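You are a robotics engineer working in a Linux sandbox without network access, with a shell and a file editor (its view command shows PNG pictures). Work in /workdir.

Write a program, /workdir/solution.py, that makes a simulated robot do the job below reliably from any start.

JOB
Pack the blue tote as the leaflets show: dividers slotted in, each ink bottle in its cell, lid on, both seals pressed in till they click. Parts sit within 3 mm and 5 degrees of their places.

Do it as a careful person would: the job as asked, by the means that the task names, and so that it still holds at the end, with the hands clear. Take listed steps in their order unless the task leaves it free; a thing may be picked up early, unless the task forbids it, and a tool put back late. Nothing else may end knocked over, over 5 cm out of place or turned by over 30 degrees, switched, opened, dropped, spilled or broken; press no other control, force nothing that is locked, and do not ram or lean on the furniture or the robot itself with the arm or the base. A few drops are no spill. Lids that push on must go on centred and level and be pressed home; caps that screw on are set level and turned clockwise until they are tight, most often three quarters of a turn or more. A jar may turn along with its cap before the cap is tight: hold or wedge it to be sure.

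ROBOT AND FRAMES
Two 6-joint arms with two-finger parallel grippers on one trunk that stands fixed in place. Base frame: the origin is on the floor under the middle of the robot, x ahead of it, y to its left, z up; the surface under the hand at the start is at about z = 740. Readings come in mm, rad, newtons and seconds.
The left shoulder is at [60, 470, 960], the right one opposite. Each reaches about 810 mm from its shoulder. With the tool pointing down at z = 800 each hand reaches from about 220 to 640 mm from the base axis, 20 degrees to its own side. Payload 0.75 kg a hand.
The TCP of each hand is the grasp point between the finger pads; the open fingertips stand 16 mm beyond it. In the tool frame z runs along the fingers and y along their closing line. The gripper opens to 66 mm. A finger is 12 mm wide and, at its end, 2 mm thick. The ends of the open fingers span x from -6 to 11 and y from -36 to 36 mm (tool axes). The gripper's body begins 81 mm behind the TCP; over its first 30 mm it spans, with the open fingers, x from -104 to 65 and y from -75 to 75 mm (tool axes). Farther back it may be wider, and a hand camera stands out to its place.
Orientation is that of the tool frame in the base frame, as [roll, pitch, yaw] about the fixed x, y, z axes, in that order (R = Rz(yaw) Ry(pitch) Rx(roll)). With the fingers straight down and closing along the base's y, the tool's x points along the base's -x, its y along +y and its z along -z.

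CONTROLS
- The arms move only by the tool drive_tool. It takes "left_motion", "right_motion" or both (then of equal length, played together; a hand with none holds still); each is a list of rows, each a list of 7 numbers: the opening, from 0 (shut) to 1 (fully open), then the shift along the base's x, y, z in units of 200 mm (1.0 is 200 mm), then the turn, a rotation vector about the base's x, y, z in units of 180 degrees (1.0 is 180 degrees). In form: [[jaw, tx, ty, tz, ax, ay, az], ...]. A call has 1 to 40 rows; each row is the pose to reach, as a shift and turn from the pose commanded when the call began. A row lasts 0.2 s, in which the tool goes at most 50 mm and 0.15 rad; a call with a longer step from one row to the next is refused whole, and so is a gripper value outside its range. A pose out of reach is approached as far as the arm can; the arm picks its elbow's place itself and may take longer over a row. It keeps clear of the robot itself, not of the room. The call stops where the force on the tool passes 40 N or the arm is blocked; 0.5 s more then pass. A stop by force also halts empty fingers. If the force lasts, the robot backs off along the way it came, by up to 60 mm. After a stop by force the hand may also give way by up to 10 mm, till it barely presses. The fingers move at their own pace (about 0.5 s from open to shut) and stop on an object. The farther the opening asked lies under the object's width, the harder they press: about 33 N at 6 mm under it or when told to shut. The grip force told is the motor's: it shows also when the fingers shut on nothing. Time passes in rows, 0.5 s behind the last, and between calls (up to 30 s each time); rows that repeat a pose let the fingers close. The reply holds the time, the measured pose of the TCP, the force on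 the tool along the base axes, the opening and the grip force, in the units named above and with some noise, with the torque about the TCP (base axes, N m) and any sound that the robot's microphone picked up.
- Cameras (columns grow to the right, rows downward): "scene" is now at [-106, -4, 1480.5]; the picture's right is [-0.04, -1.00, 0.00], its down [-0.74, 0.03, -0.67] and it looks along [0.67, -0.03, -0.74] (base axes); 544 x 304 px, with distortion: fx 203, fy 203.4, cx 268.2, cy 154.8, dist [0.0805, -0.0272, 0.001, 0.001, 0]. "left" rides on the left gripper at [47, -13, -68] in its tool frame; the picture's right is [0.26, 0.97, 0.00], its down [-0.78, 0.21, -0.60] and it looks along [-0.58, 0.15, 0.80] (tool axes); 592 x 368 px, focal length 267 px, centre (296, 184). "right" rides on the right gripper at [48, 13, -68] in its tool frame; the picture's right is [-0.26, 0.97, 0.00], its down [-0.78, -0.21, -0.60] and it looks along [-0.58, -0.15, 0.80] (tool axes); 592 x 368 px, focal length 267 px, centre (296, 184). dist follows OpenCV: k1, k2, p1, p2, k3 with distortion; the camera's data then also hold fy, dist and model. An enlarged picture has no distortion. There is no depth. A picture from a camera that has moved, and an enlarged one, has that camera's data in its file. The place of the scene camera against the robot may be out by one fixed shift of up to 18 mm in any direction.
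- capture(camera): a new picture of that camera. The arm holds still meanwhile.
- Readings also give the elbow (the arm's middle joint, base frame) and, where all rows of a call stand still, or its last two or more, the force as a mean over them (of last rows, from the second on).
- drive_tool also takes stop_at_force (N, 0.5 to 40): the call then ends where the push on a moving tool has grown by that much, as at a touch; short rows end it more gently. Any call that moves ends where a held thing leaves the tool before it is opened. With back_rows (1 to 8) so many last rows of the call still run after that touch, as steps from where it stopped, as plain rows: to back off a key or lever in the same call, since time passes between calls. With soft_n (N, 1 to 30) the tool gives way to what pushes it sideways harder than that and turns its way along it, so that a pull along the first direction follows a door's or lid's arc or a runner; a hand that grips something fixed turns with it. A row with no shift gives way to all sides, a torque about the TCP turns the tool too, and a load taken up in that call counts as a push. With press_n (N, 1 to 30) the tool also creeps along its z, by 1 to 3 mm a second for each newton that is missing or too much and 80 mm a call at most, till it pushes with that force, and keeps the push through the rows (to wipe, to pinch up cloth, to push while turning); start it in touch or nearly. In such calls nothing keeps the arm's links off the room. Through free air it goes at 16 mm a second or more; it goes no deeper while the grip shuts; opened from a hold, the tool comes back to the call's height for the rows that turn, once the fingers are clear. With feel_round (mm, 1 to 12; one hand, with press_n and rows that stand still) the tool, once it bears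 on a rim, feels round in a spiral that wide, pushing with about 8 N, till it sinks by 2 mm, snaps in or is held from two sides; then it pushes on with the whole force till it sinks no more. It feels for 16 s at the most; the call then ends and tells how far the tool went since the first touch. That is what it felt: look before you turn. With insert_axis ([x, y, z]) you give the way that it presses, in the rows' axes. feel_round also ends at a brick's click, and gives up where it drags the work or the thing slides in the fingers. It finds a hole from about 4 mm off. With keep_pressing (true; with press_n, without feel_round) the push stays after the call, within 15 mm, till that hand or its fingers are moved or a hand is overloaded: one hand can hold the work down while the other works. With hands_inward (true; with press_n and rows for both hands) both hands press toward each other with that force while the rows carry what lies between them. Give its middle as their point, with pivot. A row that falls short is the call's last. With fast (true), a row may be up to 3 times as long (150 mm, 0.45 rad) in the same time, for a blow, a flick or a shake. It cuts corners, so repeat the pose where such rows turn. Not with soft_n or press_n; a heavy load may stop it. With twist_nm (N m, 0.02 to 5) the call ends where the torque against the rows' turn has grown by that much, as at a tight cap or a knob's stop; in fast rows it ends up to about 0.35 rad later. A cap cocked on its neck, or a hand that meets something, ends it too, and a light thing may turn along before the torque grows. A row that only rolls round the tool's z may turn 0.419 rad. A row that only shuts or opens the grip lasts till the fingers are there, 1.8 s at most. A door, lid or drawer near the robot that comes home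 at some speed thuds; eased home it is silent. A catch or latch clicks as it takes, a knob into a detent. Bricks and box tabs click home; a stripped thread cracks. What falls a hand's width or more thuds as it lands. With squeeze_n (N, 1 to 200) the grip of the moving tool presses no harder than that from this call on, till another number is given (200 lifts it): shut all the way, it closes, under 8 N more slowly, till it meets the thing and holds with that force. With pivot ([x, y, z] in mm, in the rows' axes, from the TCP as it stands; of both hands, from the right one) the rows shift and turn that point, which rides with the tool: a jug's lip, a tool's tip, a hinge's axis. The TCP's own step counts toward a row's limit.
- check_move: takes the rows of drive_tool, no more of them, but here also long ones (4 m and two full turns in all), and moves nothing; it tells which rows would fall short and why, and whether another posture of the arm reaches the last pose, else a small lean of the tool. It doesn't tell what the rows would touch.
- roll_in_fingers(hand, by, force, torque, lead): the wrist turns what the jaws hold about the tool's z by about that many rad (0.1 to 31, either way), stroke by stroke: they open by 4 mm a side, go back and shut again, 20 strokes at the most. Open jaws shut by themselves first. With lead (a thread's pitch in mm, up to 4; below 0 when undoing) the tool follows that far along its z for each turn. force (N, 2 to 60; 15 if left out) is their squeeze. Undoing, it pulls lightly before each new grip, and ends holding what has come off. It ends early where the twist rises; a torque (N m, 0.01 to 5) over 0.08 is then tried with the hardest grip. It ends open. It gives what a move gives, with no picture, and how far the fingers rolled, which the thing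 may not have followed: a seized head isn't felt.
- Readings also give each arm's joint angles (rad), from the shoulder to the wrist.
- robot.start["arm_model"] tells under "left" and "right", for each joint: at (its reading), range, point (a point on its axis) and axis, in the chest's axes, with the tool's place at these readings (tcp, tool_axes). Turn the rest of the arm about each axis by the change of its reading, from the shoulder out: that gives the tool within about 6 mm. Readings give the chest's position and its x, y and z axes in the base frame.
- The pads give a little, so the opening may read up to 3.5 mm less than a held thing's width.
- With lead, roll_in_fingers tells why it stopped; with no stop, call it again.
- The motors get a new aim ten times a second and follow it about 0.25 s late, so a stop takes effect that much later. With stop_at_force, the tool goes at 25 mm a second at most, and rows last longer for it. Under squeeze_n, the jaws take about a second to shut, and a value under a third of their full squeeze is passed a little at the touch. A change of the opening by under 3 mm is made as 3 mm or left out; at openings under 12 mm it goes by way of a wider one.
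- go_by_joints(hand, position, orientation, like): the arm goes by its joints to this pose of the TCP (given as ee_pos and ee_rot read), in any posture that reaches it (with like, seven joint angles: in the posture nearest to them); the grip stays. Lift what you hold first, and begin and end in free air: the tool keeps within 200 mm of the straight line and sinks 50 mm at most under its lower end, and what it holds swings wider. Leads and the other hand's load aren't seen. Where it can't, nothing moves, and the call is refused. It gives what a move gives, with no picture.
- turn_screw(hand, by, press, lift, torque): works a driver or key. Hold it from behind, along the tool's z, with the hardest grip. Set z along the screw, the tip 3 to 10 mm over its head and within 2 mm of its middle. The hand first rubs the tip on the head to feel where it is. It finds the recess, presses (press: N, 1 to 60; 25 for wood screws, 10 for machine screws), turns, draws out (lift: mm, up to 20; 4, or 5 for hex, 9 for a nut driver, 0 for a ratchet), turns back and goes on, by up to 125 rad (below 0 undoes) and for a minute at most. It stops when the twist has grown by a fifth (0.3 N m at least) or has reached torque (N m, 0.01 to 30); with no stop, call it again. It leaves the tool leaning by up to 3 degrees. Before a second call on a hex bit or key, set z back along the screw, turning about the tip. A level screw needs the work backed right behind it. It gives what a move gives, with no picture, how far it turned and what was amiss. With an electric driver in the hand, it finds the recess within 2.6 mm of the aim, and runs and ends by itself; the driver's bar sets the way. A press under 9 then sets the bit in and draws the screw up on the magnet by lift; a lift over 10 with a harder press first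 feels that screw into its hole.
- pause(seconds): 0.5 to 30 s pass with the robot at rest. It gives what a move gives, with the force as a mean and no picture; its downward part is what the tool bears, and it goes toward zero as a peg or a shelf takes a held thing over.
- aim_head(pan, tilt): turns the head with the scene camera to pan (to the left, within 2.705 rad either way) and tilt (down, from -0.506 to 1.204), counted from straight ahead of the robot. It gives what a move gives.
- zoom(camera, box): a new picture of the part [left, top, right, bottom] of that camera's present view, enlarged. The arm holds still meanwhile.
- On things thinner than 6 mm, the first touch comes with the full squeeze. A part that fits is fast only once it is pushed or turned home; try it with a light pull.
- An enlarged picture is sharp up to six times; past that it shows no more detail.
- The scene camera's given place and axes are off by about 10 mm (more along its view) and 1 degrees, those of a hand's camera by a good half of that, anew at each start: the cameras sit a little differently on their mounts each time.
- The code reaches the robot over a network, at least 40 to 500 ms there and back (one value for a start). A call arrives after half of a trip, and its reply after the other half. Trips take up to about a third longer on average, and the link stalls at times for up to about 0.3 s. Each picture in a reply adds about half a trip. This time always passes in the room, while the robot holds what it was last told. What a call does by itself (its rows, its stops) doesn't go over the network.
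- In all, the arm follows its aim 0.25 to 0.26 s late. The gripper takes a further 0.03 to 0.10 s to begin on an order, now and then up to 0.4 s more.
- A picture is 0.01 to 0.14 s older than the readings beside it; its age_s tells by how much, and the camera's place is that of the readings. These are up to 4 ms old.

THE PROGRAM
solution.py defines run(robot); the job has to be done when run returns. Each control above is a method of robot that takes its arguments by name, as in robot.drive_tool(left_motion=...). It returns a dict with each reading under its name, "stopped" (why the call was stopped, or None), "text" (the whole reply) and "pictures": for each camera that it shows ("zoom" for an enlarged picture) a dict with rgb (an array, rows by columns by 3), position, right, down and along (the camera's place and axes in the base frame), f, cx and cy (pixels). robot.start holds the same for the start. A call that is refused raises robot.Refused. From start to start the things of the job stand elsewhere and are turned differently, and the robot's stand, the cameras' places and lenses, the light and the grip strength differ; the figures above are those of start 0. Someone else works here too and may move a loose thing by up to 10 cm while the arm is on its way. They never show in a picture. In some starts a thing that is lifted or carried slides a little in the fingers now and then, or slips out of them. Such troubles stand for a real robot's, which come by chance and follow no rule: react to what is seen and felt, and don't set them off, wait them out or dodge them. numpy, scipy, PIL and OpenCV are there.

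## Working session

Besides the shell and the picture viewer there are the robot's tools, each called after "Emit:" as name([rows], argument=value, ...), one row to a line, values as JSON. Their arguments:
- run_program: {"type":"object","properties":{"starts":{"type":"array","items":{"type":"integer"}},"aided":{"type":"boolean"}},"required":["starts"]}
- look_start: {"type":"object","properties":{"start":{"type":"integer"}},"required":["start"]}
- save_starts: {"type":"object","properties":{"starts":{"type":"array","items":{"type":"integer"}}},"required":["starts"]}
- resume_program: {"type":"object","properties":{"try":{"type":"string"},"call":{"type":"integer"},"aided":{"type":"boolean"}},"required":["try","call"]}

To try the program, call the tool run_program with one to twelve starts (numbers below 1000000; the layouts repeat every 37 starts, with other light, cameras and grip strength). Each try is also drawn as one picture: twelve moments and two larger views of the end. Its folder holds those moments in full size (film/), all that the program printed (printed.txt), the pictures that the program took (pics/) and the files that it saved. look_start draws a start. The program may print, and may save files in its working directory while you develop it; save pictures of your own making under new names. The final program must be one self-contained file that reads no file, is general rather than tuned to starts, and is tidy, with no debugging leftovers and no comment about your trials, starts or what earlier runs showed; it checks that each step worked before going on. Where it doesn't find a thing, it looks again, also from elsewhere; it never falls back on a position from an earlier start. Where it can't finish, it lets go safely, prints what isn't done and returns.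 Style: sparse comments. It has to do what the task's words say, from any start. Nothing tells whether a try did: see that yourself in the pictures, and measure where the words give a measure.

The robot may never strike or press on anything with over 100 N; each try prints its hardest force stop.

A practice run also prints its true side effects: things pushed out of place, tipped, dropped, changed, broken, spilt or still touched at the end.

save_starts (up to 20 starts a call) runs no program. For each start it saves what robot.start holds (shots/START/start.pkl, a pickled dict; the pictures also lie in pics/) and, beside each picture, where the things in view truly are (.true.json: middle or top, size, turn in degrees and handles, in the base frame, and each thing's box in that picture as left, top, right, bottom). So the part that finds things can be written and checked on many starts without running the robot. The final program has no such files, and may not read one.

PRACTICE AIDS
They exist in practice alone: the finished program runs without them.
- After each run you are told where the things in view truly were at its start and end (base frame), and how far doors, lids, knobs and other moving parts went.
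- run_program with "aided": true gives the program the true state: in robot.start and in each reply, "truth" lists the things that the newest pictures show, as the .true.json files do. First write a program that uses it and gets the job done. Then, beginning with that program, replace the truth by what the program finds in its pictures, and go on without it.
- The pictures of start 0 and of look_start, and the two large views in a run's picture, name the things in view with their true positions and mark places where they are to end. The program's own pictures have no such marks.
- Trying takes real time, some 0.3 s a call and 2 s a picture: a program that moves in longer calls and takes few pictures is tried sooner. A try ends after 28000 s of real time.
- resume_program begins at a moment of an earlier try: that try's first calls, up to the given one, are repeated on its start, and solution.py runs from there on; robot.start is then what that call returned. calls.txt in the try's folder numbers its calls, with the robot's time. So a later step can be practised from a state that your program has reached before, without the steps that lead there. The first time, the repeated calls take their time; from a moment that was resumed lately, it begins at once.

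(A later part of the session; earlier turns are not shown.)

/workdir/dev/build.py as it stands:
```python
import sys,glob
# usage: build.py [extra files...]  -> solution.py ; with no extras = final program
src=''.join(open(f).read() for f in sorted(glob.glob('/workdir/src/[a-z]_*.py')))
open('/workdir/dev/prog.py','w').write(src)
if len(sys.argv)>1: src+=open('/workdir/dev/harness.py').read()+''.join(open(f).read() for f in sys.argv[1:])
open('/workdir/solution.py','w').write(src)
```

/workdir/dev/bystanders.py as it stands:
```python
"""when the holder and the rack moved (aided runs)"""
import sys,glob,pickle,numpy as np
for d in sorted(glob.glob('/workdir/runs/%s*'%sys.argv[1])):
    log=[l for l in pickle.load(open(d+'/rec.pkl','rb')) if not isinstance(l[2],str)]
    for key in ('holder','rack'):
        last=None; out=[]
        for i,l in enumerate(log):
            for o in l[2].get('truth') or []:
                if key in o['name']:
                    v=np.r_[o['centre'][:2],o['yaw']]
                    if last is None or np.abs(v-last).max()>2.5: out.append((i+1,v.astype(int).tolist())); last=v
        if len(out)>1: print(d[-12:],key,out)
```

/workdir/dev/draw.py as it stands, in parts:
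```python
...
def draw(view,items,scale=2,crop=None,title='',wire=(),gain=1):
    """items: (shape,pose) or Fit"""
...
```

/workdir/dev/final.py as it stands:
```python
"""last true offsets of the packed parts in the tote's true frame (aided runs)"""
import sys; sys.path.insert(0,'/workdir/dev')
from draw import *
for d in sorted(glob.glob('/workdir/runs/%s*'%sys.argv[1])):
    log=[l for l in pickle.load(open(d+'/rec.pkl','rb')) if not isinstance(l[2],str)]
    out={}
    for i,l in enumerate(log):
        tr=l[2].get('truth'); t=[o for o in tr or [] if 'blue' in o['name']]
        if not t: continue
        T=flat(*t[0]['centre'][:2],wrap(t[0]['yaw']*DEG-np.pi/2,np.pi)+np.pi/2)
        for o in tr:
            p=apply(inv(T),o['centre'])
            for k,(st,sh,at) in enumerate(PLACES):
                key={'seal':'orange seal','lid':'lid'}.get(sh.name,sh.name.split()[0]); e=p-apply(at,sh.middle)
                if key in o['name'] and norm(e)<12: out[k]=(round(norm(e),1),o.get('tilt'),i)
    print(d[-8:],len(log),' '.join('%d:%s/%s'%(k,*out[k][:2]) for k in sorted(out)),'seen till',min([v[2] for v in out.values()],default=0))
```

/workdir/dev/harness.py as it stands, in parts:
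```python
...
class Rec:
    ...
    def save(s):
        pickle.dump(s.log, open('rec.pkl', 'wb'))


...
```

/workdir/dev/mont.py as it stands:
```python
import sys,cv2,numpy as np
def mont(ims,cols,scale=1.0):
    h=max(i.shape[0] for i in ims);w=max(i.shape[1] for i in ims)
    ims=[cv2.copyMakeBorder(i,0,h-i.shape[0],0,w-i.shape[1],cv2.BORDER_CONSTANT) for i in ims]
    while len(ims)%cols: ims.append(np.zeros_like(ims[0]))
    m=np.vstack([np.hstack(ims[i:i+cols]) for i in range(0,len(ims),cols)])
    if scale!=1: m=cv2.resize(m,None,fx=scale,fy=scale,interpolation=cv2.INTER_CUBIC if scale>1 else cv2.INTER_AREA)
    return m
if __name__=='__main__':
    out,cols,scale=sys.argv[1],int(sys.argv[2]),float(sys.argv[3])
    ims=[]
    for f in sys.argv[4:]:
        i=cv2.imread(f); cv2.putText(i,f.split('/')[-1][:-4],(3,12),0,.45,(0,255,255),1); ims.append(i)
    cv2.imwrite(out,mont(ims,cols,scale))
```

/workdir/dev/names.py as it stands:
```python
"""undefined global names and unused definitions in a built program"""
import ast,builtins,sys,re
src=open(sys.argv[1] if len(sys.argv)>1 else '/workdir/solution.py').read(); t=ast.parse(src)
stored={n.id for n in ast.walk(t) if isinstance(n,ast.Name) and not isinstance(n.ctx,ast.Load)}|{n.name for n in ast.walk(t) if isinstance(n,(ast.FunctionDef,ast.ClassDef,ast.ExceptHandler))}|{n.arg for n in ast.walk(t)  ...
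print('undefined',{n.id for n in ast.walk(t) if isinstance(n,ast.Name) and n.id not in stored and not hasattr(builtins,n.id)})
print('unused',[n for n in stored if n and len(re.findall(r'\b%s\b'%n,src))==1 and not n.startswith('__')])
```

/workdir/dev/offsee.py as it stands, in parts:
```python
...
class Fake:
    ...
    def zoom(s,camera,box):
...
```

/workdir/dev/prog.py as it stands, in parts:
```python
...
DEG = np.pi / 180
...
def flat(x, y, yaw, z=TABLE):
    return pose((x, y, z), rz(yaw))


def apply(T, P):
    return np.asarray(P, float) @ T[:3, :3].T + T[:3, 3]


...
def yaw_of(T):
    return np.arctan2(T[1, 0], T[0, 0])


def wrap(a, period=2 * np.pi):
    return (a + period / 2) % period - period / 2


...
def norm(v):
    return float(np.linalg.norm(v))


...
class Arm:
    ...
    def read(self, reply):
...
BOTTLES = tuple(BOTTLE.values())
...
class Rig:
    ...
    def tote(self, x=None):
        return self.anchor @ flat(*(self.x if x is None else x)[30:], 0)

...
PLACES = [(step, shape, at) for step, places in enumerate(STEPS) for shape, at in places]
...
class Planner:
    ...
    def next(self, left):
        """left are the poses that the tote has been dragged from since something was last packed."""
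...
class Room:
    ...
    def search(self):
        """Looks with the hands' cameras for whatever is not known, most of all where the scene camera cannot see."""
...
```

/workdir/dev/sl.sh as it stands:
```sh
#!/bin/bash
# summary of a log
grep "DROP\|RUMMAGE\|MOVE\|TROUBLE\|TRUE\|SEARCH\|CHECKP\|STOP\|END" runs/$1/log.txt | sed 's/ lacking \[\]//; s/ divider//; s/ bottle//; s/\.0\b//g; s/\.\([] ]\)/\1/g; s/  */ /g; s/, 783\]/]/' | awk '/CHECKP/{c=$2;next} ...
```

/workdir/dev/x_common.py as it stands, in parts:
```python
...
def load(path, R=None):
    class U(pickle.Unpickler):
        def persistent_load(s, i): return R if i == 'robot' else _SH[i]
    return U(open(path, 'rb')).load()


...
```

```bash
cd /workdir && cat > /tmp/t15.py <<'EOF'
exec(open('/workdir/dev/draw.py').read())
import re
rows=[]
for d in sorted(glob.glob('/workdir/runs/04[0-2]_*')):
    L=open(d+'/log.txt').read().split('\n')
    i=next((i for i,l in enumerate(L) if re.match(r'MOVE \w+ lid .*place 12',l)),None)
    if i is None: continue
    j=max(k for k in range(i) if L[k].startswith('CHECKPOINT')); n=int(L[j].split()[1])
    fits=[l for l in L[j:i] if re.match(r' +fit\d+ (green|yellow|red|black)',l)]
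    if len(fits)!=16: continue
    room=load(d+'/room%d.pkl'%n); packed=[t for t in room.things if t.place is not None and t.shape in BOTTLES]
    log=[l for l in pickle.load(open(d+'/rec.pkl','rb')) if not isinstance(l[2],str)]
    tr=next(l[2]['truth'] for l in log[n::-1] if l[2].get('truth') and sum('ink' in o['name'] for o in l[2]['truth'])==8 and any('blue' in o['name'] for o in l[2]['truth']))
    t=[o for o in tr if 'blue' in o['name']][0]
    B=np.array([o['centre'][:2] for o in tr if 'ink' in o['name']])
    yaw=yaw_of(room.tote.pose); yaw+=wrap(t['yaw']*DEG-yaw,np.pi)
    T=flat(*t['centre'][:2],yaw); P=apply(inv(T),np.c_[B,np.zeros(8)])[:,:2]
    for k,th in enumerate(packed):
        dd=np.array(re.search(r'd\[([^\]]*)\]',fits[2*k]).group(1).split(),float)
        R=(inv(room.tote.pose)@th.pose)[:2,:2]
        at=PLACES[th.place][2][:2,3]; e=P[np.linalg.norm(P-at,axis=1).argmin()]-at
        own=(inv(room.tote.pose)@th.pose)[:2,3]-at
        rows.append([int(d[-3:]),th.place,*at,*e,*(R@dd[:2]+own),*own,dd[2],yaw/DEG])
rows=np.array(rows); np.save('/tmp/aud.npy',rows)
print(len(rows)/8,'own',np.abs(rows[:,8:10]).max())
for k in range(4,12):
    r=rows[rows[:,1]==k]; print(k,r[0,2:4],'truth',r[:,4:6].mean(0),r[:,4:6].std(0),'audit',r[:,6:8].mean(0),r[:,6:8].std(0),'diff',(r[:,6:8]-r[:,4:6]).mean(0),(r[:,6:8]-r[:,4:6]).std(0))
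print(np.percentile(np.linalg.norm(rows[:,6:8],axis=1),[50,90,97,100]),np.percentile(np.linalg.norm(rows[:,4:6],axis=1),[50,90,97,100]),set(np.sign(rows[:,-1])))
EOF
python /tmp/t15.py; python - <<'EOF'
import cv2,glob
f=sorted(glob.glob('/workdir/runs/042_start507/pics/*zoom.png'))[1]; cv2.imwrite('/workdir/dev/m.png',cv2.imread(f))
EOF
```

```text
34.0 own 8.526512829121202e-13
4 [ 96.5 -32.5] truth [0.09 0.04] [0.61 0.91] audit [0.02 0.01] [0.49 0.59] diff [-0.07 -0.03] [0.42 0.7 ]
5 [-96.5  32.5] truth [-0.13 -0.02] [0.8  0.65] audit [-0.11  0.04] [0.69 0.5 ] diff [0.02 0.07] [0.38 0.53]
6 [ 32.  -32.5] truth [ 0.09 -0.23] [0.89 0.78] audit [ 0.05 -0.33] [0.75 0.62] diff [-0.05 -0.1 ] [0.43 0.51]
7 [-32.   32.5] truth [ 0.25 -0.2 ] [0.76 0.64] audit [ 0.19 -0.1 ] [0.65 0.4 ] diff [-0.06  0.1 ] [0.41 0.42]
8 [-32.  -32.5] truth [-0.11  0.02] [0.69 0.8 ] audit [-0.01  0.12] [0.62 0.57] diff [0.09 0.1 ] [0.41 0.54]
9 [32.  32.5] truth [-0.14  0.2 ] [0.74 1.02] audit [-0.08  0.19] [0.63 0.77] diff [ 0.06 -0.01] [0.43 0.55]
10 [-96.5 -32.5] truth [-0.11  0.03] [0.85 0.93] audit [-0.14  0.03] [0.67 0.64] diff [-0.03 -0.  ] [0.42 0.57]
11 [96.5 32.5] truth [-0.06  0.15] [0.81 1.09] audit [-0.04  0.13] [0.7  0.76] diff [ 0.02 -0.01] [0.41 0.71]
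[0.71 1.43 1.89 2.11] [0.95 1.8  2.28 2.55] {np.float64(1.0)}
```

View /workdir/dev/m.png

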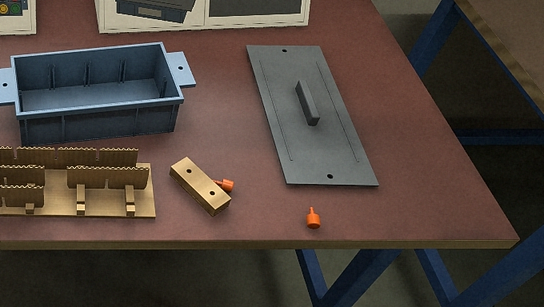

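```bash
cd /workdir && python dev/build.py dev/x_common.py dev/x_spy.py dev/x_6.py
```

```text
(no output)
```

Emit:
run_program(starts=[512,513,514,515,516,517,520,522,523,524,532,537], aided=true)

```text
start 512: the program ran to its end; ended at 2948 s after 1706 calls; force stops 0; side effects: none; picture: runs/043_start512/film.png
truly, at the start (base frame, mm): blue tote middle [577.0, -2.0, 783.0], turned -93.0 degrees; long divider middle [442.0, 26.0, 774.0], turned -87.0 degrees; short divider middle [402.0, 101.0, 774.0], turned -87.0 degrees; short divider middle [411.0, -54.0, 774.0], turned -87.0 degrees; short divider middle [366.0, 99.0, 774.0], turned -87.0 degrees; red ink bottle middle [613.0, 298.0, 776.0], turned 28.0 degrees; black ink bottle middle [572.0, 389.0, 776.0], turned 106.0 degrees; yellow ink bottle middle [671.0, 218.0, 776.0], turned -173.0 degrees; green ink bottle middle [448.0, 451.0, 776.0], turned -122.0 degrees; green ink bottle middle [520.0, 240.0, 776.0], turned 143.0 degrees; yellow ink bottle middle [400.0, 356.0, 776.0], turned -142.0 degrees; black ink bottle middle [694.0, 363.0, 776.0], turned 86.0 degrees; red ink bottle middle [391.0, 231.0, 776.0], turned 102.0 degrees; grey tote lid middle [541.0, -441.0, 757.0], turned -28.0 degrees; orange seal middle [411.0, -179.0, 749.0], turned 152.0 degrees; orange seal middle [379.0, -268.0, 749.0], turned 107.0 degrees
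truly, at the end (base frame, mm): blue tote middle [552.0, -175.0, 783.0], turned -90.0 degrees; long divider middle [552.0, -175.0, 770.0], turned -90.0 degrees; short divider middle [552.0, -110.0, 770.0], turned -180.0 degrees; short divider middle [552.0, -239.0, 770.0], turned -180.0 degrees; short divider middle [552.0, -175.0, 770.0], turned -180.0 degrees; red ink bottle middle [519.0, -78.0, 780.0], turned 88.0 degrees; black ink bottle middle [520.0, -143.0, 780.0], turned 106.0 degrees; yellow ink bottle middle [519.0, -206.0, 780.0], turned 174.0 degrees; green ink bottle middle [585.0, -77.0, 780.0], turned -23.0 degrees; green ink bottle middle [520.0, -273.0, 780.0], turned 22.0 degrees; yellow ink bottle middle [585.0, -141.0, 780.0], turned -65.0 degrees; black ink bottle middle [584.0, -207.0, 780.0], turned -6.0 degrees; red ink bottle middle [584.0, -272.0, 780.0], turned 28.0 degrees; grey tote lid middle [552.0, -176.0, 837.0], turned -90.0 degrees; orange seal middle [552.0, -322.0, 830.0], turned -75.0 degrees; orange seal middle [551.0, -28.0, 830.0], turned -176.0 degrees
undone 0

start 513: the program ran to its end; ended at 1862 s after 953 calls; force stops 0; side effects: none; picture: runs/043_start513/film.png
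truly, at the start (base frame, mm): blue tote middle [475.0, -2.0, 783.0], turned -86.0 degrees; long divider middle [352.0, -19.0, 774.0], turned -93.0 degrees; short divider middle [321.0, 61.0, 774.0], turned -93.0 degrees; short divider middle [312.0, -95.0, 774.0], turned -93.0 degrees; short divider middle [285.0, 63.0, 774.0], turned -93.0 degrees; red ink bottle middle [287.0, 217.0, 776.0], turned 89.0 degrees; black ink bottle middle [432.0, 386.0, 776.0], turned -101.0 degrees; yellow ink bottle middle [590.0, 233.0, 776.0], turned -146.0 degrees; green ink bottle middle [336.0, 441.0, 776.0], turned 125.0 degrees; green ink bottle middle [602.0, 30.0, 776.0], turned -96.0 degrees; yellow ink bottle middle [595.0, 393.0, 776.0], turned -69.0 degrees; black ink bottle middle [346.0, 314.0, 776.0], turned -180.0 degrees; red ink bottle middle [477.0, 288.0, 776.0], turned 21.0 degrees; grey tote lid middle [433.0, -397.0, 757.0], turned 9.0 degrees; orange seal middle [360.0, -265.0, 749.0], turned 165.0 degrees; orange seal middle [420.0, -256.0, 749.0], turned -159.0 degrees
truly, at the end (base frame, mm): blue tote middle [457.0, 86.0, 783.0], turned -98.0 degrees; grey tote lid middle [457.0, 87.0, 837.0], turned -98.0 degrees; orange seal middle [438.0, -59.0, 830.0], turned -75.0 degrees; orange seal middle [477.0, 232.0, 830.0], turned 99.0 degrees; seal holder middle [315.0, -205.0, 751.0], turned -90.0 degrees
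undone 0

start 514: the program ran to its end; ended at 1945 s after 1058 calls; force stops 0; side effects: none; picture: runs/043_start514/film.png
truly, at the start (base frame, mm): blue tote middle [583.0, -27.0, 783.0], turned -106.0 degrees; long divider middle [393.0, 12.0, 774.0], turned -92.0 degrees; short divider middle [360.0, 91.0, 774.0], turned -92.0 degrees; short divider middle [355.0, -65.0, 774.0], turned -92.0 degrees; short divider middle [324.0, 92.0, 774.0], turned -92.0 degrees; red ink bottle middle [513.0, 406.0, 776.0], turned -40.0 degrees; black ink bottle middle [368.0, 468.0, 776.0], turned 80.0 degrees; yellow ink bottle middle [633.0, 239.0, 776.0], turned -63.0 degrees; green ink bottle middle [622.0, 393.0, 776.0], turned -110.0 degrees; green ink bottle middle [544.0, 225.0, 776.0], turned 11.0 degrees; yellow ink bottle middle [381.0, 336.0, 776.0], turned 166.0 degrees; black ink bottle middle [322.0, 251.0, 776.0], turned -179.0 degrees; red ink bottle middle [432.0, 238.0, 776.0], turned -80.0 degrees; grey tote lid middle [556.0, -406.0, 757.0], turned 134.0 degrees; orange seal middle [444.0, -133.0, 749.0], turned 100.0 degrees; orange seal middle [352.0, -257.0, 749.0], turned -29.0 degrees
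truly, at the end (base frame, mm): blue tote middle [502.0, 39.0, 783.0], turned -98.0 degrees; grey tote lid middle [501.0, 38.0, 837.0], turned -98.0 degrees; orange seal middle [481.0, -107.0, 830.0], turned -50.0 degrees; orange seal middle [523.0, 184.0, 830.0], turned 75.0 degrees; seal holder middle [365.0, -205.0, 751.0], turned -90.0 degrees
undone 0

start 515: the program ran to its end; ended at 1931 s after 1176 calls; force stops 0; side effects: none; picture: runs/043_start515/film.png
truly, at the start (base frame, mm): blue tote middle [540.0, -150.0, 783.0], turned -90.0 degrees; long divider middle [384.0, -155.0, 774.0], turned -93.0 degrees; short divider middle [351.0, -75.0, 774.0], turned -93.0 degrees; short divider middle [344.0, -231.0, 774.0], turned -93.0 degrees; short divider middle [315.0, -73.0, 774.0], turned -93.0 degrees; red ink bottle middle [625.0, 158.0, 776.0], turned -76.0 degrees; black ink bottle middle [474.0, 233.0, 776.0], turned 73.0 degrees; yellow ink bottle middle [663.0, 58.0, 776.0], turned 59.0 degrees; green ink bottle middle [340.0, 76.0, 776.0], turned 45.0 degrees; green ink bottle middle [434.0, 82.0, 776.0], turned 168.0 degrees; yellow ink bottle middle [324.0, 208.0, 776.0], turned -98.0 degrees; black ink bottle middle [676.0, -74.0, 776.0], turned -82.0 degrees; red ink bottle middle [655.0, 289.0, 776.0], turned 171.0 degrees; grey tote lid middle [568.0, -535.0, 757.0], turned 89.0 degrees; orange seal middle [454.0, -354.0, 749.0], turned 8.0 degrees; orange seal middle [445.0, -229.0, 749.0], turned 2.0 degrees
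truly, at the end (base frame, mm): blue tote middle [494.0, -19.0, 783.0], turned -82.0 degrees; long divider middle [494.0, -19.0, 770.0], turned -82.0 degrees; short divider middle [486.0, 44.0, 770.0], turned -172.0 degrees; short divider middle [494.0, -20.0, 770.0], turned -172.0 degrees; black ink bottle middle [457.0, 8.0, 780.0], turned 110.0 degrees; yellow ink bottle middle [466.0, -56.0, 780.0], turned 110.0 degrees; green ink bottle middle [513.0, 81.0, 780.0], turned 35.0 degrees; yellow ink bottle middle [521.0, 18.0, 780.0], turned -1.0 degrees; red ink bottle middle [448.0, 73.0, 780.0], turned 81.0 degrees; grey tote lid middle [494.0, -19.0, 837.0], turned 98.0 degrees; orange seal middle [513.0, -165.0, 830.0], turned -64.0 degrees; orange seal middle [474.0, 126.0, 830.0], turned -153.0 degrees; seal holder middle [365.0, -355.0, 751.0], turned -90.0 degrees
trying again: the green bottle is not where it was
trying again: the arm was stopped
trying again: the arm was stopped
undone 0

start 516: the program ran to its end; ended at 1835 s after 1206 calls; force stops 0; side effects: none; picture: runs/043_start516/film.png
truly, at the start (base frame, mm): blue tote middle [521.0, 45.0, 783.0], turned -86.0 degrees; long divider middle [401.0, 50.0, 774.0], turned -90.0 degrees; short divider middle [365.0, 128.0, 774.0], turned -90.0 degrees; short divider middle [365.0, -28.0, 774.0], turned -90.0 degrees; short divider middle [329.0, 128.0, 774.0], turned -90.0 degrees; red ink bottle middle [630.0, 423.0, 776.0], turned 100.0 degrees; black ink bottle middle [380.0, 260.0, 776.0], turned -53.0 degrees; yellow ink bottle middle [667.0, 103.0, 776.0], turned 66.0 degrees; green ink bottle middle [537.0, 499.0, 776.0], turned -91.0 degrees; green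 ink bottle middle [496.0, 264.0, 776.0], turned 45.0 degrees; yellow ink bottle middle [498.0, 397.0, 776.0], turned 142.0 degrees; black ink bottle middle [665.0, 218.0, 776.0], turned -67.0 degrees; red ink bottle middle [629.0, 317.0, 776.0], turned 127.0 degrees; grey tote lid middle [519.0, -378.0, 757.0], turned -127.0 degrees; orange seal middle [485.0, -168.0, 749.0], turned 85.0 degrees; orange seal middle [281.0, -48.0, 749.0], turned 83.0 degrees
truly, at the end (base frame, mm): blue tote middle [499.0, 83.0, 783.0], turned -95.0 degrees; grey tote lid middle [499.0, 83.0, 837.0], turned -95.0 degrees; orange seal middle [512.0, 230.0, 830.0], turned 30.0 degrees; orange seal middle [487.0, -63.0, 830.0], turned -82.0 degrees; seal holder middle [365.0, -155.0, 751.0], turned -90.0 degrees
trying again: the hand was stopped
trying again: the arm was stopped
undone 0

start 517: the program ran to its end; ended at 1631 s after 1038 calls; force stops 0; side effects: none; picture: runs/043_start517/film.png
truly, at the start (base frame, mm): blue tote middle [523.0, 59.0, 783.0], turned -99.0 degrees; long divider middle [382.0, 46.0, 774.0], turned -90.0 degrees; short divider middle [347.0, 124.0, 774.0], turned -90.0 degrees; short divider middle [346.0, -32.0, 774.0], turned -90.0 degrees; short divider middle [311.0, 125.0, 774.0], turned -90.0 degrees; red ink bottle middle [588.0, 274.0, 776.0], turned 5.0 degrees; black ink bottle middle [428.0, 309.0, 776.0], turned 151.0 degrees; yellow ink bottle middle [560.0, 378.0, 776.0], turned 142.0 degrees; green ink bottle middle [425.0, 411.0, 776.0], turned 177.0 degrees; green ink bottle middle [666.0, 256.0, 776.0], turned 18.0 degrees; yellow ink bottle middle [457.0, 511.0, 776.0], turned 169.0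 degrees; black ink bottle middle [563.0, 483.0, 776.0], turned 111.0 degrees; red ink bottle middle [512.0, 288.0, 776.0], turned -102.0 degrees; grey tote lid middle [462.0, -398.0, 757.0], turned -34.0 degrees; orange seal middle [298.0, -154.0, 749.0], turned -75.0 degrees; orange seal middle [551.0, -181.0, 749.0], turned -55.0 degrees
truly, at the end (base frame, mm): blue tote middle [479.0, 94.0, 783.0], turned -90.0 degrees; grey tote lid middle [479.0, 94.0, 837.0], turned -91.0 degrees; orange seal middle [481.0, 241.0, 830.0], turned 47.0 degrees; orange seal middle [478.0, -53.0, 830.0], turned -75.0 degrees; seal holder middle [365.0, -155.0, 751.0], turned -90.0 degrees
trying again: the black bottle is not where it was
undone 0

start 520: the program ran to its end; ended at 1789 s after 1124 calls; force stops 0; side effects: none; picture: runs/043_start520/film.png
truly, at the start (base frame, mm): blue tote middle [540.0, 50.0, 783.0], turned -90.0 degrees; long divider middle [423.0, 57.0, 774.0], turned -96.0 degrees; short divider middle [395.0, 139.0, 774.0], turned -96.0 degrees; short divider middle [378.0, -16.0, 774.0], turned -96.0 degrees; short divider middle [360.0, 143.0, 774.0], turned -96.0 degrees; red ink bottle middle [605.0, 393.0, 776.0], turned 12.0 degrees; black ink bottle middle [339.0, 277.0, 776.0], turned -81.0 degrees; yellow ink bottle middle [657.0, 276.0, 776.0], turned 145.0 degrees; green ink bottle middle [561.0, 259.0, 776.0], turned -88.0 degrees; green ink bottle middle [661.0, 179.0, 776.0], turned 138.0 degrees; yellow ink bottle middle [422.0, 431.0, 776.0], turned 41.0 degrees; black ink bottle middle [526.0, 503.0, 776.0], turned 18.0 degrees; red ink bottle middle [508.0, 341.0, 776.0], turned -87.0 degrees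; grey tote lid middle [499.0, -338.0, 757.0], turned -146.0 degrees; orange seal middle [289.0, 79.0, 749.0], turned 2.0 degrees; orange seal middle [543.0, -157.0, 749.0], turned 151.0 degrees
truly, at the end (base frame, mm): blue tote middle [529.0, 59.0, 783.0], turned -99.0 degrees; grey tote lid middle [528.0, 59.0, 837.0], turned 81.0 degrees; orange seal middle [552.0, 205.0, 830.0], turned 82.0 degrees; orange seal middle [506.0, -86.0, 830.0], turned -98.0 degrees; seal holder middle [365.0, -155.0, 751.0], turned -90.0 degrees
trying again: the arm was stopped
trying again: the lid does not go in
undone 0

start 522: the program ran to its end; ended at 3030 s after 1709 calls; force stops 0; side effects: none; picture: runs/043_start522/film.png
truly, at the start (base frame, mm): blue tote middle [579.0, -57.0, 783.0], turned -95.0 degrees; long divider middle [401.0, -31.0, 774.0], turned -90.0 degrees; short divider middle [365.0, 47.0, 774.0], turned -90.0 degrees; short divider middle [366.0, -109.0, 774.0], turned -90.0 degrees; short divider middle [329.0, 46.0, 774.0], turned -90.0 degrees; red ink bottle middle [592.0, 224.0, 776.0], turned -96.0 degrees; black ink bottle middle [338.0, 165.0, 776.0], turned -102.0 degrees; yellow ink bottle middle [678.0, 182.0, 776.0], turned 121.0 degrees; green ink bottle middle [459.0, 382.0, 776.0], turned -154.0 degrees; green ink bottle middle [490.0, 187.0, 776.0], turned -20.0 degrees; yellow ink bottle middle [330.0, 268.0, 776.0], turned -109.0 degrees; black ink bottle middle [562.0, 345.0, 776.0], turned -50.0 degrees; red ink bottle middle [357.0, 396.0, 776.0], turned -8.0 degrees; grey tote lid middle [522.0, -451.0, 757.0], turned 8.0 degrees; orange seal middle [448.0, -201.0, 749.0], turned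 30.0 degrees; orange seal middle [530.0, -272.0, 749.0], turned 128.0 degrees
truly, at the end (base frame, mm): blue tote middle [505.0, -143.0, 783.0], turned -91.0 degrees; long divider middle [505.0, -143.0, 770.0], turned -91.0 degrees; short divider middle [507.0, -79.0, 770.0], turned 179.0 degrees; short divider middle [505.0, -207.0, 770.0], turned 179.0 degrees; short divider middle [506.0, -143.0, 770.0], turned 179.0 degrees; red ink bottle middle [474.0, -46.0, 780.0], turned -83.0 degrees; black ink bottle middle [538.0, -177.0, 780.0], turned 31.0 degrees; yellow ink bottle middle [472.0, -174.0, 780.0], turned 104.0 degrees; green ink bottle middle [471.0, -238.0, 780.0], turned 54.0 degrees; green ink bottle middle [538.0, -46.0, 780.0], turned -20.0 degrees; yellow ink bottle middle [537.0, -111.0, 780.0], turned -19.0 degrees; black ink bottle middle [473.0, -110.0, 780.0], turned -38.0 degrees; grey tote lid middle [505.0, -143.0, 837.0], turned 89.0 degrees; orange seal middle [503.0, -290.0, 830.0], turned -88.0 degrees; orange seal middle [507.0, 4.0, 830.0], turned -170.0 degrees; seal holder middle [365.0, -255.0, 751.0], turned -90.0 degrees
undone 0

start 523: the program ran to its end; ended at 1765 s after 1044 calls; force stops 0; side effects: none; picture: runs/043_start523/film.png
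truly, at the start (base frame, mm): blue tote middle [511.0, -43.0, 783.0], turned -89.0 degrees; long divider middle [386.0, -22.0, 774.0], turned -85.0 degrees; short divider middle [343.0, 52.0, 774.0], turned -85.0 degrees; short divider middle [358.0, -103.0, 774.0], turned -85.0 degrees; short divider middle [308.0, 49.0, 774.0], turned -85.0 degrees; red ink bottle middle [464.0, 226.0, 776.0], turned -149.0 degrees; black ink bottle middle [311.0, 352.0, 776.0], turned 63.0 degrees; yellow ink bottle middle [667.0, 107.0, 776.0], turned 34.0 degrees; green ink bottle middle [348.0, 218.0, 776.0], turned -51.0 degrees; green ink bottle middle [522.0, 418.0, 776.0], turned -2.0 degrees; yellow ink bottle middle [393.0, 322.0, 776.0], turned 180.0 degrees; black ink bottle middle [557.0, 311.0, 776.0], turned 63.0 degrees; red ink bottle middle [611.0, 198.0, 776.0], turned 92.0 degrees; grey tote lid middle [457.0, -412.0, 757.0], turned 9.0 degrees; orange seal middle [499.0, -259.0, 749.0], turned -40.0 degrees; orange seal middle [323.0, -286.0, 749.0], turned 5.0 degrees
truly, at the end (base frame, mm): blue tote middle [487.0, 41.0, 783.0], turned -91.0 degrees; grey tote lid middle [486.0, 41.0, 837.0], turned -91.0 degrees; orange seal middle [485.0, -106.0, 830.0], turned -74.0 degrees; orange seal middle [488.0, 188.0, 830.0], turned 29.0 degrees; seal holder middle [365.0, -255.0, 751.0], turned -90.0 degrees
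undone 0

start 524: the program ran to its end; ended at 1554 s after 924 calls; force stops 0; side effects: none; picture: runs/043_start524/film.png
truly, at the start (base frame, mm): blue tote middle [528.0, -9.0, 783.0], turned 91.0 degrees; long divider middle [355.0, -8.0, 774.0], turned -92.0 degrees; short divider middle [322.0, 72.0, 774.0], turned -92.0 degrees; short divider middle [315.0, -84.0, 774.0], turned -92.0 degrees; short divider middle [286.0, 73.0, 774.0], turned -92.0 degrees; red ink bottle middle [592.0, 207.0, 776.0], turned -50.0 degrees; black ink bottle middle [422.0, 235.0, 776.0], turned 96.0 degrees; yellow ink bottle middle [510.0, 196.0, 776.0], turned -90.0 degrees; green ink bottle middle [597.0, 303.0, 776.0], turned -153.0 degrees; green ink bottle middle [595.0, 399.0, 776.0], turned 83.0 degrees; yellow ink bottle middle [503.0, 443.0, 776.0], turned -77.0 degrees; black ink bottle middle [340.0, 217.0, 776.0], turned -90.0 degrees; red ink bottle middle [367.0, 316.0, 776.0], turned -66.0 degrees; grey tote lid middle [444.0, -360.0, 757.0], turned 177.0 degrees; orange seal middle [430.0, -249.0, 749.0], turned 25.0 degrees; orange seal middle [517.0, -226.0, 749.0], turned -173.0 degrees
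truly, at the end (base frame, mm): blue tote middle [456.0, 17.0, 783.0], turned 89.0 degrees; long divider middle [455.0, 17.0, 770.0], turned -91.0 degrees; red ink bottle middle [487.0, -81.0, 780.0], turned -50.0 degrees; green ink bottle middle [421.0, -80.0, 780.0], turned 42.0 degrees; grey tote lid middle [457.0, 16.0, 837.0], turned 89.0 degrees; orange seal middle [457.0, 164.0, 830.0], turned -95.0 degrees; orange seal middle [454.0, -130.0, 830.0], turned -75.0 degrees; seal holder middle [315.0, -205.0, 751.0], turned -90.0 degrees
undone 0

start 532: the program ran to its end; ended at 1565 s after 1026 calls; force stops 0; side effects: none; picture: runs/043_start532/film.png
truly, at the start (base frame, mm): blue tote middle [529.0, -151.0, 783.0], turned 99.0 degrees; long divider middle [372.0, -61.0, 774.0], turned -89.0 degrees; short divider middle [334.0, 16.0, 774.0], turned -89.0 degrees; short divider middle [337.0, -140.0, 774.0], turned -89.0 degrees; short divider middle [298.0, 15.0, 774.0], turned -89.0 degrees; red ink bottle middle [403.0, 444.0, 776.0], turned -7.0 degrees; black ink bottle middle [295.0, 169.0, 776.0], turned 85.0 degrees; yellow ink bottle middle [459.0, 224.0, 776.0], turned 108.0 degrees; green ink bottle middle [373.0, 300.0, 776.0], turned 173.0 degrees; green ink bottle middle [516.0, 344.0, 776.0], turned -33.0 degrees; yellow ink bottle middle [297.0, 255.0, 776.0], turned 91.0 degrees; black ink bottle middle [485.0, 83.0, 776.0], turned -25.0 degrees; red ink bottle middle [387.0, 146.0, 776.0], turned -86.0 degrees; grey tote lid middle [461.0, -488.0, 757.0], turned -165.0 degrees; orange seal middle [352.0, -307.0, 749.0], turned -51.0 degrees; orange seal middle [302.0, -325.0, 749.0], turned -169.0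 degrees
truly, at the end (base frame, mm): blue tote middle [488.0, 37.0, 783.0], turned 81.0 degrees; grey tote lid middle [488.0, 37.0, 837.0], turned 81.0 degrees; orange seal middle [466.0, -108.0, 830.0], turned -71.0 degrees; orange seal middle [510.0, 183.0, 830.0], turned 90.0 degrees; seal holder middle [315.0, -255.0, 751.0], turned -90.0 degrees; leaflet middle [701.0, 256.0, 873.0], turned -89.0 degrees
trying again: the black bottle is not where it was
undone 0

start 537: the program ran to its end; ended at 1614 s after 1007 calls; force stops 0; side effects: none; picture: runs/043_start537/film.png
truly, at the start (base frame, mm): blue tote middle [535.0, 6.0, 783.0], turned -100.0 degrees; long divider middle [386.0, 66.0, 774.0], turned -93.0 degrees; short divider middle [355.0, 146.0, 774.0], turned -93.0 degrees; short divider middle [346.0, -10.0, 774.0], turned -93.0 degrees; short divider middle [319.0, 148.0, 774.0], turned -93.0 degrees; red ink bottle middle [525.0, 392.0, 776.0], turned -82.0 degrees; black ink bottle middle [324.0, 301.0, 776.0], turned 57.0 degrees; yellow ink bottle middle [524.0, 471.0, 776.0], turned 16.0 degrees; green ink bottle middle [444.0, 331.0, 776.0], turned -45.0 degrees; green ink bottle middle [660.0, 263.0, 776.0], turned 50.0 degrees; yellow ink bottle middle [348.0, 423.0, 776.0], turned -168.0 degrees; black ink bottle middle [459.0, 226.0, 776.0], turned 19.0 degrees; red ink bottle middle [436.0, 450.0, 776.0], turned 114.0 degrees; grey tote lid middle [524.0, -376.0, 757.0], turned 178.0 degrees; orange seal middle [375.0, -208.0, 749.0], turned 147.0 degrees; orange seal middle [308.0, -272.0, 749.0], turned -3.0 degrees
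truly, at the end (base frame, mm): blue tote middle [495.0, 42.0, 783.0], turned -98.0 degrees; grey tote lid middle [496.0, 42.0, 837.0], turned -98.0 degrees; orange seal middle [515.0, 188.0, 830.0], turned 72.0 degrees; orange seal middle [476.0, -103.0, 830.0], turned -74.0 degrees; seal holder middle [366.0, -154.0, 751.0], turned -89.0 degrees
trying again: the yellow bottle is not where it was
undone 0
```

```bash
cd /workdir && python dev/build.py && python dev/final.py 043 | awk '{m=0;t=0;for(i=3;i<=NF-3;i++){split($i,a,/[:\/]/); if(a[2]>m)m=a[2]; if(a[3]>t)t=a[3]}; print $1,NF-5,"max",m,"tilt",t}'; python dev/bystanders.py 043; for s in 512 522; do dev/sl.sh 043_start$s | grep -v "long\|short" | sed 's/ cpu.*=>/ =>/; s/ tilt 0 yaw.*tote/ tote/' | cut -c1-115; done; dev/sl.sh 043_start520 | tail -12;  dev/sl.sh 043_start516 | grep -B1 -A2 "STOP"
```

```text
start512 15 max 2.1 tilt 0
start513 15 max 2.2 tilt 0
start514 15 max 1.7 tilt 0
start515 15 max 1.9 tilt 0
start516 15 max 2.8 tilt 0
start517 15 max 2.5 tilt 0
start520 15 max 1.6 tilt 0
start522 15 max 1.8 tilt 0
start523 15 max 1.6 tilt 0
start524 15 max 1.6 tilt 0
start532 15 max 1.4 tilt 0
start537 15 max 1.9 tilt 0

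44 MOVE right PUSH seal [ 425 -191] by [66 12 0] => [55 19.2 0.1] tilt 91 yaw 4 tote [577, -2] -93
84 MOVE right tote [578 -9]->[ 560 -200] place None cost 0.3 tilt 17,18 => [ 2 4 -0] tote [562, -196] -90
323 MOVE right seal [ 481 -172]->[ 374 -479] place None cost 7.6 tilt 30,30 => [4.2 6.8 0 ] tilt 91 yaw -44 tote [5
358 MOVE right tote [ 559 -203]->[550 20] place None cost 0.5 tilt 17,18 => [-2 6 0] tote [548, 26] -90
394 MOVE left black [579 383]->[517 52] place 9 cost 0.6 tilt 24,23 => [-0 -0.5 -0.3] tote [548, 26] -90
447 MOVE left red [619 291]->[517 116] place 11 cost 1.1 tilt 17,16 => [-0.5 0.5 -0.3] tote [548, 26] -90
498 MOVE left yellow [406 352]->[582 52] place 6 cost 1.7 tilt 30,30 => [ 0 -0.5 -0.3] tote [548, 26] -90
546 MOVE left green [455 446]->[582 116] place 4 cost 1.8 tilt 30,30 => [-0.5 0.5 -0.3] tote [548, 26] -90
595 MOVE left black [700 354]->[582 -12] place 8 cost 2.2 tilt 40,39 => [ 0 -0.5 -0.3] tote [548, 26] -90
649 MOVE left yellow [676 210]->[516 -12] place 7 cost 3.1 tilt 31,30 => [ 0 -1.5 -0.3] tote [548, 26] -90
699 MOVE left green [525 235]->[410 300] place None cost 4.4 tilt 0,0 => [-7 6 -0.3] tote [548, 26] -90
728 MOVE left tote [549 20]->[540 180] place None cost 0.3 tilt 17,18 => [-3 9 -0] tote [537, 189] -89
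760 MOVE left green [409 301]->[509 87] place 5 cost 0.5 tilt 17,16 => [ 0 -0.8 -0.3] tote [537, 189] -89
814 MOVE left red [395 227]->[574 87] place 10 cost 0.7 tilt 31,30 => [ 0.9 0.2 -0.3] tote [537, 189] -89
858 TROUBLE audit green True
858 TROUBLE audit yellow True
858 TROUBLE audit yellow True
858 TROUBLE audit black True
858 TROUBLE audit black True
858 MOVE left black [510 213]->[509 215] place 9 cost 0.3 tilt 0,0 => [-0.5 -2 -0.3] tote [537, 189] -89
907 MOVE left yellow [511 148]->[509 151] place 7 cost 0.3 tilt 9,8 => [ 0.5 -0.9 -0.3] tote [537, 189] -89
964 MOVE left yellow [575 214]->[574 215] place 6 cost 0.4 tilt 17,16 => [ 1.4 -1.1 -0.3] tote [537, 189] -89
1024 MOVE left black [576 150]->[574 152] place 8 cost 0.6 tilt 23,23 => [ 0.4 -1 -0.3] tote [537, 189] -89
1076 MOVE left green [576 278]->[573 280] place 4 cost 0.8 tilt 16,17 => [-1.1 -0.2 -0.3] tote [537, 190] -89
1122 MOVE left tote [541 183]->[ 550 -140] place None cost 4.4 tilt 44,45 => [-2 5 0] tote [548, -135] -89
1160 TROUBLE audit green True
1160 TROUBLE audit green True
1160 TROUBLE audit yellow True
1160 TROUBLE audit red True
1160 TROUBLE audit red True
1160 TROUBLE audit black True
1160 MOVE right yellow [ 517 -175]->[ 515 -174] place 7 cost 0.4 tilt 8,8 => [-0.4 0.1 -0.3] tote [548, -135] -89
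1214 MOVE right black [ 582 -175]->[ 580 -174] place 8 cost 0.8 tilt 23,23 => [-0.6 0.1 -0.3] tote [548, -135] -89
1265 MOVE right red [ 583 -240]->[ 580 -238] place 10 cost 0.9 tilt 24,24 => [-0.1 1.2 -0.3] tote [548, -135] -89
1324 MOVE right green [ 518 -242]->[ 515 -238] place 5 cost 1.2 tilt 9,8 => [-0.9 0.2 -0.3] tote [548, -136] -89
1374 MOVE right red [513 -48]->[514 -46] place 11 cost 2.2 tilt 17,16 => [-0.9 -0.2 -0.3] tote [547, -136] -89
1434 MOVE right green [583 -46]->[579 -46] place 4 cost 3.8 tilt 30,30 => [-0.1 -0.2 -0.3] tote [548, -136] -89
1501 MOVE right lid [ 537 -449]->[ 547 -142] place 12 cost 0.6 tilt 17,17 => [-0 -1 0] tote [547, -136] -89
1554 MOVE right seal [ 375 -479]->[ 546 -289] place 14 cost 2 tilt 30,59 => [-0 0.6 0 ] tote [548, -136] -89
1608 MOVE right lid [ 547 -141]->[ 550 -180] place None cost 0.7 tilt 26,26 => [-1 -1 0] tote [551, -175] -90
1637 MOVE right seal [ 382 -288]->[552 -35] place 13 cost 2.4 tilt 30,59 => [0 1 0] tote [552, -175] -90
1637 END 0 2947.6 cpu 170.997093815

42 MOVE right seal [ 539 -285]->[ 390 -377] place None cost 7.5 tilt 15,14 => [1 2 0] tilt 91 yaw 10 tote [579, -57
89 MOVE right tote [578 -57]->[ 570 -220] place None cost 0.2 tilt 17,17 => [-1 -3 0] tote [569, -223] -90
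337 MOVE right seal [ 433 -208]->[ 339 -304] place None cost 7.5 tilt 15,14 => [2.2 3.8 0 ] tilt 91 yaw 41 tote [57
372 MOVE right tote [ 569 -223]->[500 -20] place None cost 0.9 tilt 0,0 => [ 1 -1 0] tote [501, -21] -90
408 MOVE left black [563 346]->[468 12] place 9 cost 0.5 tilt 24,23 => [ 1 0.5 -0.3] tote [501, -21] -90
461 MOVE left red [593 225]->[468 77] place 11 cost 1 tilt 17,16 => [ 1.5 -0.5 -0.3] tote [501, -21] -90
511 MOVE left yellow [331 269]->[532 12] place 6 cost 1 tilt 30,30 => [ 0 0.5 -0.3] tote [501, -21] -90
564 MOVE left green [490 188]->[533 76] place 4 cost 1.5 tilt 30,30 => [ 0.5 0.5 -0.3] tote [501, -21] -90
622 MOVE left black [339 167]->[532 -52] place 8 cost 2.1 tilt 39,39 => [ 0 0.5 -0.3] tote [501, -21] -90
673 MOVE left yellow [679 182]->[467 -52] place 7 cost 3.9 tilt 31,30 => [ 0 0.5 -0.3] tote [501, -21] -90
725 MOVE left red [358 397]->[370 160] place None cost 7.6 tilt 0,0 => [-1 -1 -0.3] tote [501, -21] -90
759 MOVE right red [370 160]->[ 531 -117] place 10 cost 3.2 tilt 40,39 => [ 1.5 1.5 -0.3] tote [501, -21] -90
811 MOVE left tote [500 -20]->[500 140] place None cost 0.1 tilt 8,8 => [2 1 0] tote [502, 141] -89
845 MOVE left green [460 383]->[471 44] place 5 cost 1 tilt 23,23 => [ 0.1 0.2 -0.3] tote [502, 141] -89
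900 TROUBLE audit green True
900 MOVE left green [535 236]->[533 238] place 4 cost 0.8 tilt 16,16 => [ 0.9 -0.2 -0.3] tote [502, 141] -89
954 MOVE right tote [502 141]->[ 500 -140] place None cost 1.5 tilt 35,35 => [ 5 -3 -0] tote [505, -143] -91
989 TROUBLE audit green True
989 TROUBLE audit green True
989 TROUBLE audit yellow True
989 TROUBLE audit yellow True
989 TROUBLE audit red True
989 TROUBLE audit red True
989 TROUBLE audit black True
989 TROUBLE audit black True
989 MOVE right black [ 539 -174]->[ 536 -175] place 8 cost 0.4 tilt 8,8 => [-1.4 -1.1 -0.3] tote [505, -143] -91
1046 MOVE right yellow [ 471 -172]->[ 471 -174] place 7 cost 0.6 tilt 16,17 => [ 0.4 -0 -0.3] tote [505, -143] -91
1097 MOVE right yellow [ 539 -109]->[ 537 -111] place 6 cost 0.6 tilt 23,23 => [ 0.6 0.1 -0.3] tote [505, -143] -91
1148 MOVE right green [ 469 -235]->[ 470 -239] place 5 cost 0.9 tilt 17,17 => [ 0.9 -0.2 -0.3] tote [505, -143] -91
1200 MOVE right green [542 -43]->[538 -47] place 4 cost 1.1 tilt 30,30 => [ 0.1 1.2 -0.3] tote [505, -143] -91
1252 MOVE right black [ 474 -106]->[ 472 -110] place 9 cost 1.1 tilt 9,8 => [ 0.4 0.1 -0.3] tote [505, -143] -91
1311 MOVE right red [477 -42]->[473 -46] place 11 cost 1.9 tilt 17,16 => [-1.1 2.2 -0.3] tote [505, -143] -91
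1366 TROUBLE audit red True
1366 MOVE right red [471 -47]->[473 -46] place 11 cost 1 tilt 16,16 => [-0.1 0.2 -0.3] tote [505, -143] -91
1419 MOVE right red [ 540 -238]->[ 590 -320] place None cost 4.5 tilt 8,8 => [ 0 0 -0.3] tote [505, -143] -91
1450 MOVE right red [ 589 -320]->[ 535 -240] place 10 cost 0.2 tilt 9,8 => [-0.9 -1.2 -0.3] tote [505, -143] -91
1493 MOVE right lid [ 523 -453]->[ 504 -143] place 12 cost 0.1 tilt 8,8 => [0 0 0] tote [505, -143] -91
1542 MOVE right seal [ 341 -301]->[ 339 -374] place None cost 8.3 tilt 14,14 => [0.2 0.8 0 ] tilt 91 yaw 44 tote [5
1576 MOVE right seal [ 338 -374]->[ 501 -290] place 14 cost 2 tilt 30,60 => [-0 -0.6 0 ] tote [505, -143] -91
1626 MOVE right seal [ 391 -375]->[ 409 -409] place None cost 8.2 tilt 14,14 => [-0.8 0.8 0 ] tilt 91 yaw -35 tote 
1655 MOVE right seal [ 407 -409]->[506 4] place 13 cost 2.3 tilt 30,59 => [0 0.6 0 ] tote [505, -143] -91
1655 END 0 3029.5 cpu 162.437528986
702 MOVE left green [659 178]->[480 -32] place 5 cost 2.8 tilt 31,31 cpu 1
702  STOP 723 stopped in row 8 (left hand): the held thing left the tool; the commanded pose is now the measured one
702 TROUBLE the arm was stopped
729 MOVE left green [669 195]->[480 -32] place 5 cost 2.9 tilt 30,31 cpu 10 => [-0.9 0.7 -0.3] tilt 0 yaw 39 tote [529, 60] -99
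790 MOVE right lid [ 500 -342]->[ 495 -355] place None cost 7.2 tilt 0,0 cpu 5 => [1 2 0] tilt 0 yaw -36 tote [529, 60] -99
818 MOVE right lid [ 497 -357]->[527 59] place 12 cost 3.2 tilt 45,44 cpu 5
818 TROUBLE the lid does not go in
905 MOVE right lid [ 409 -297]->[527 59] place 12 cost 2.3 tilt 51,44 cpu 3 => [-1.1 0.8 0 ] tilt 0 yaw 0 tote [529, 60] -99
982 MOVE left seal [271 78]->[549 204] place 13 cost 2 tilt 15,75 cpu 1 => [0.8 0.1 0 ] tilt 0 yaw 1 tote [529, 59] -99
1031 MOVE right seal [ 556 -167]->[ 552 -215] place None cost 8.3 tilt 9,10 cpu 1 => [ 2 -1 0] tilt 91 yaw 4 tote [529, 59] -99
1067 MOVE right seal [ 553 -219]->[504 -87] place 14 cost 1.3 tilt 30,59 cpu 1 => [0.2 0 0 ] tilt 0 yaw 1 tote [529, 59] -99
1067 END 0 1789.1 cpu 128.529810887
894 MOVE left red [479 182]->[478 179] place 11 cost 1.4 tilt 17,16 cpu 2
894  STOP 914 stopped in row 10 (left hand): the held thing left the tool; the commanded pose is now the measured one
894 TROUBLE the hand was stopped
920 MOVE left red [475 177]->[478 179] place 11 cost 0.8 tilt 17,16 cpu 9 => [-1 -0.1 -0.3] tilt 0 yaw -25 tote [499, 84] -95
979 MOVE right lid [ 516 -382]->[502 80] place 12 cost 3.5 tilt 45,45 cpu 5
979  STOP 1000 stopped in row 8 (right hand): the held thing left the tool; the commanded pose is now the measured one
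979 TROUBLE the arm was stopped
1006 MOVE right lid [ 518 -381]->[502 80] place 12 cost 3.5 tilt 45,45 cpu 6 => [-1 -0.1 0 ] tilt 0 yaw 0 tote [499, 84] -95
```

```bash
cd /workdir && python dev/build.py && python dev/names.py; wc -l solution.py; ls; ls bak; ls runs 2>/dev/null | tail -5
```

```text
undefined set()
unused []
2052 solution.py
bak
dev
pics
runs
shots
solution.py
src
start0
src_0120
src_0235
v10
v11
v12
v13
v14
v15
v16
v7
v8
v9
043_start522
043_start523
043_start524
043_start532
043_start537
```

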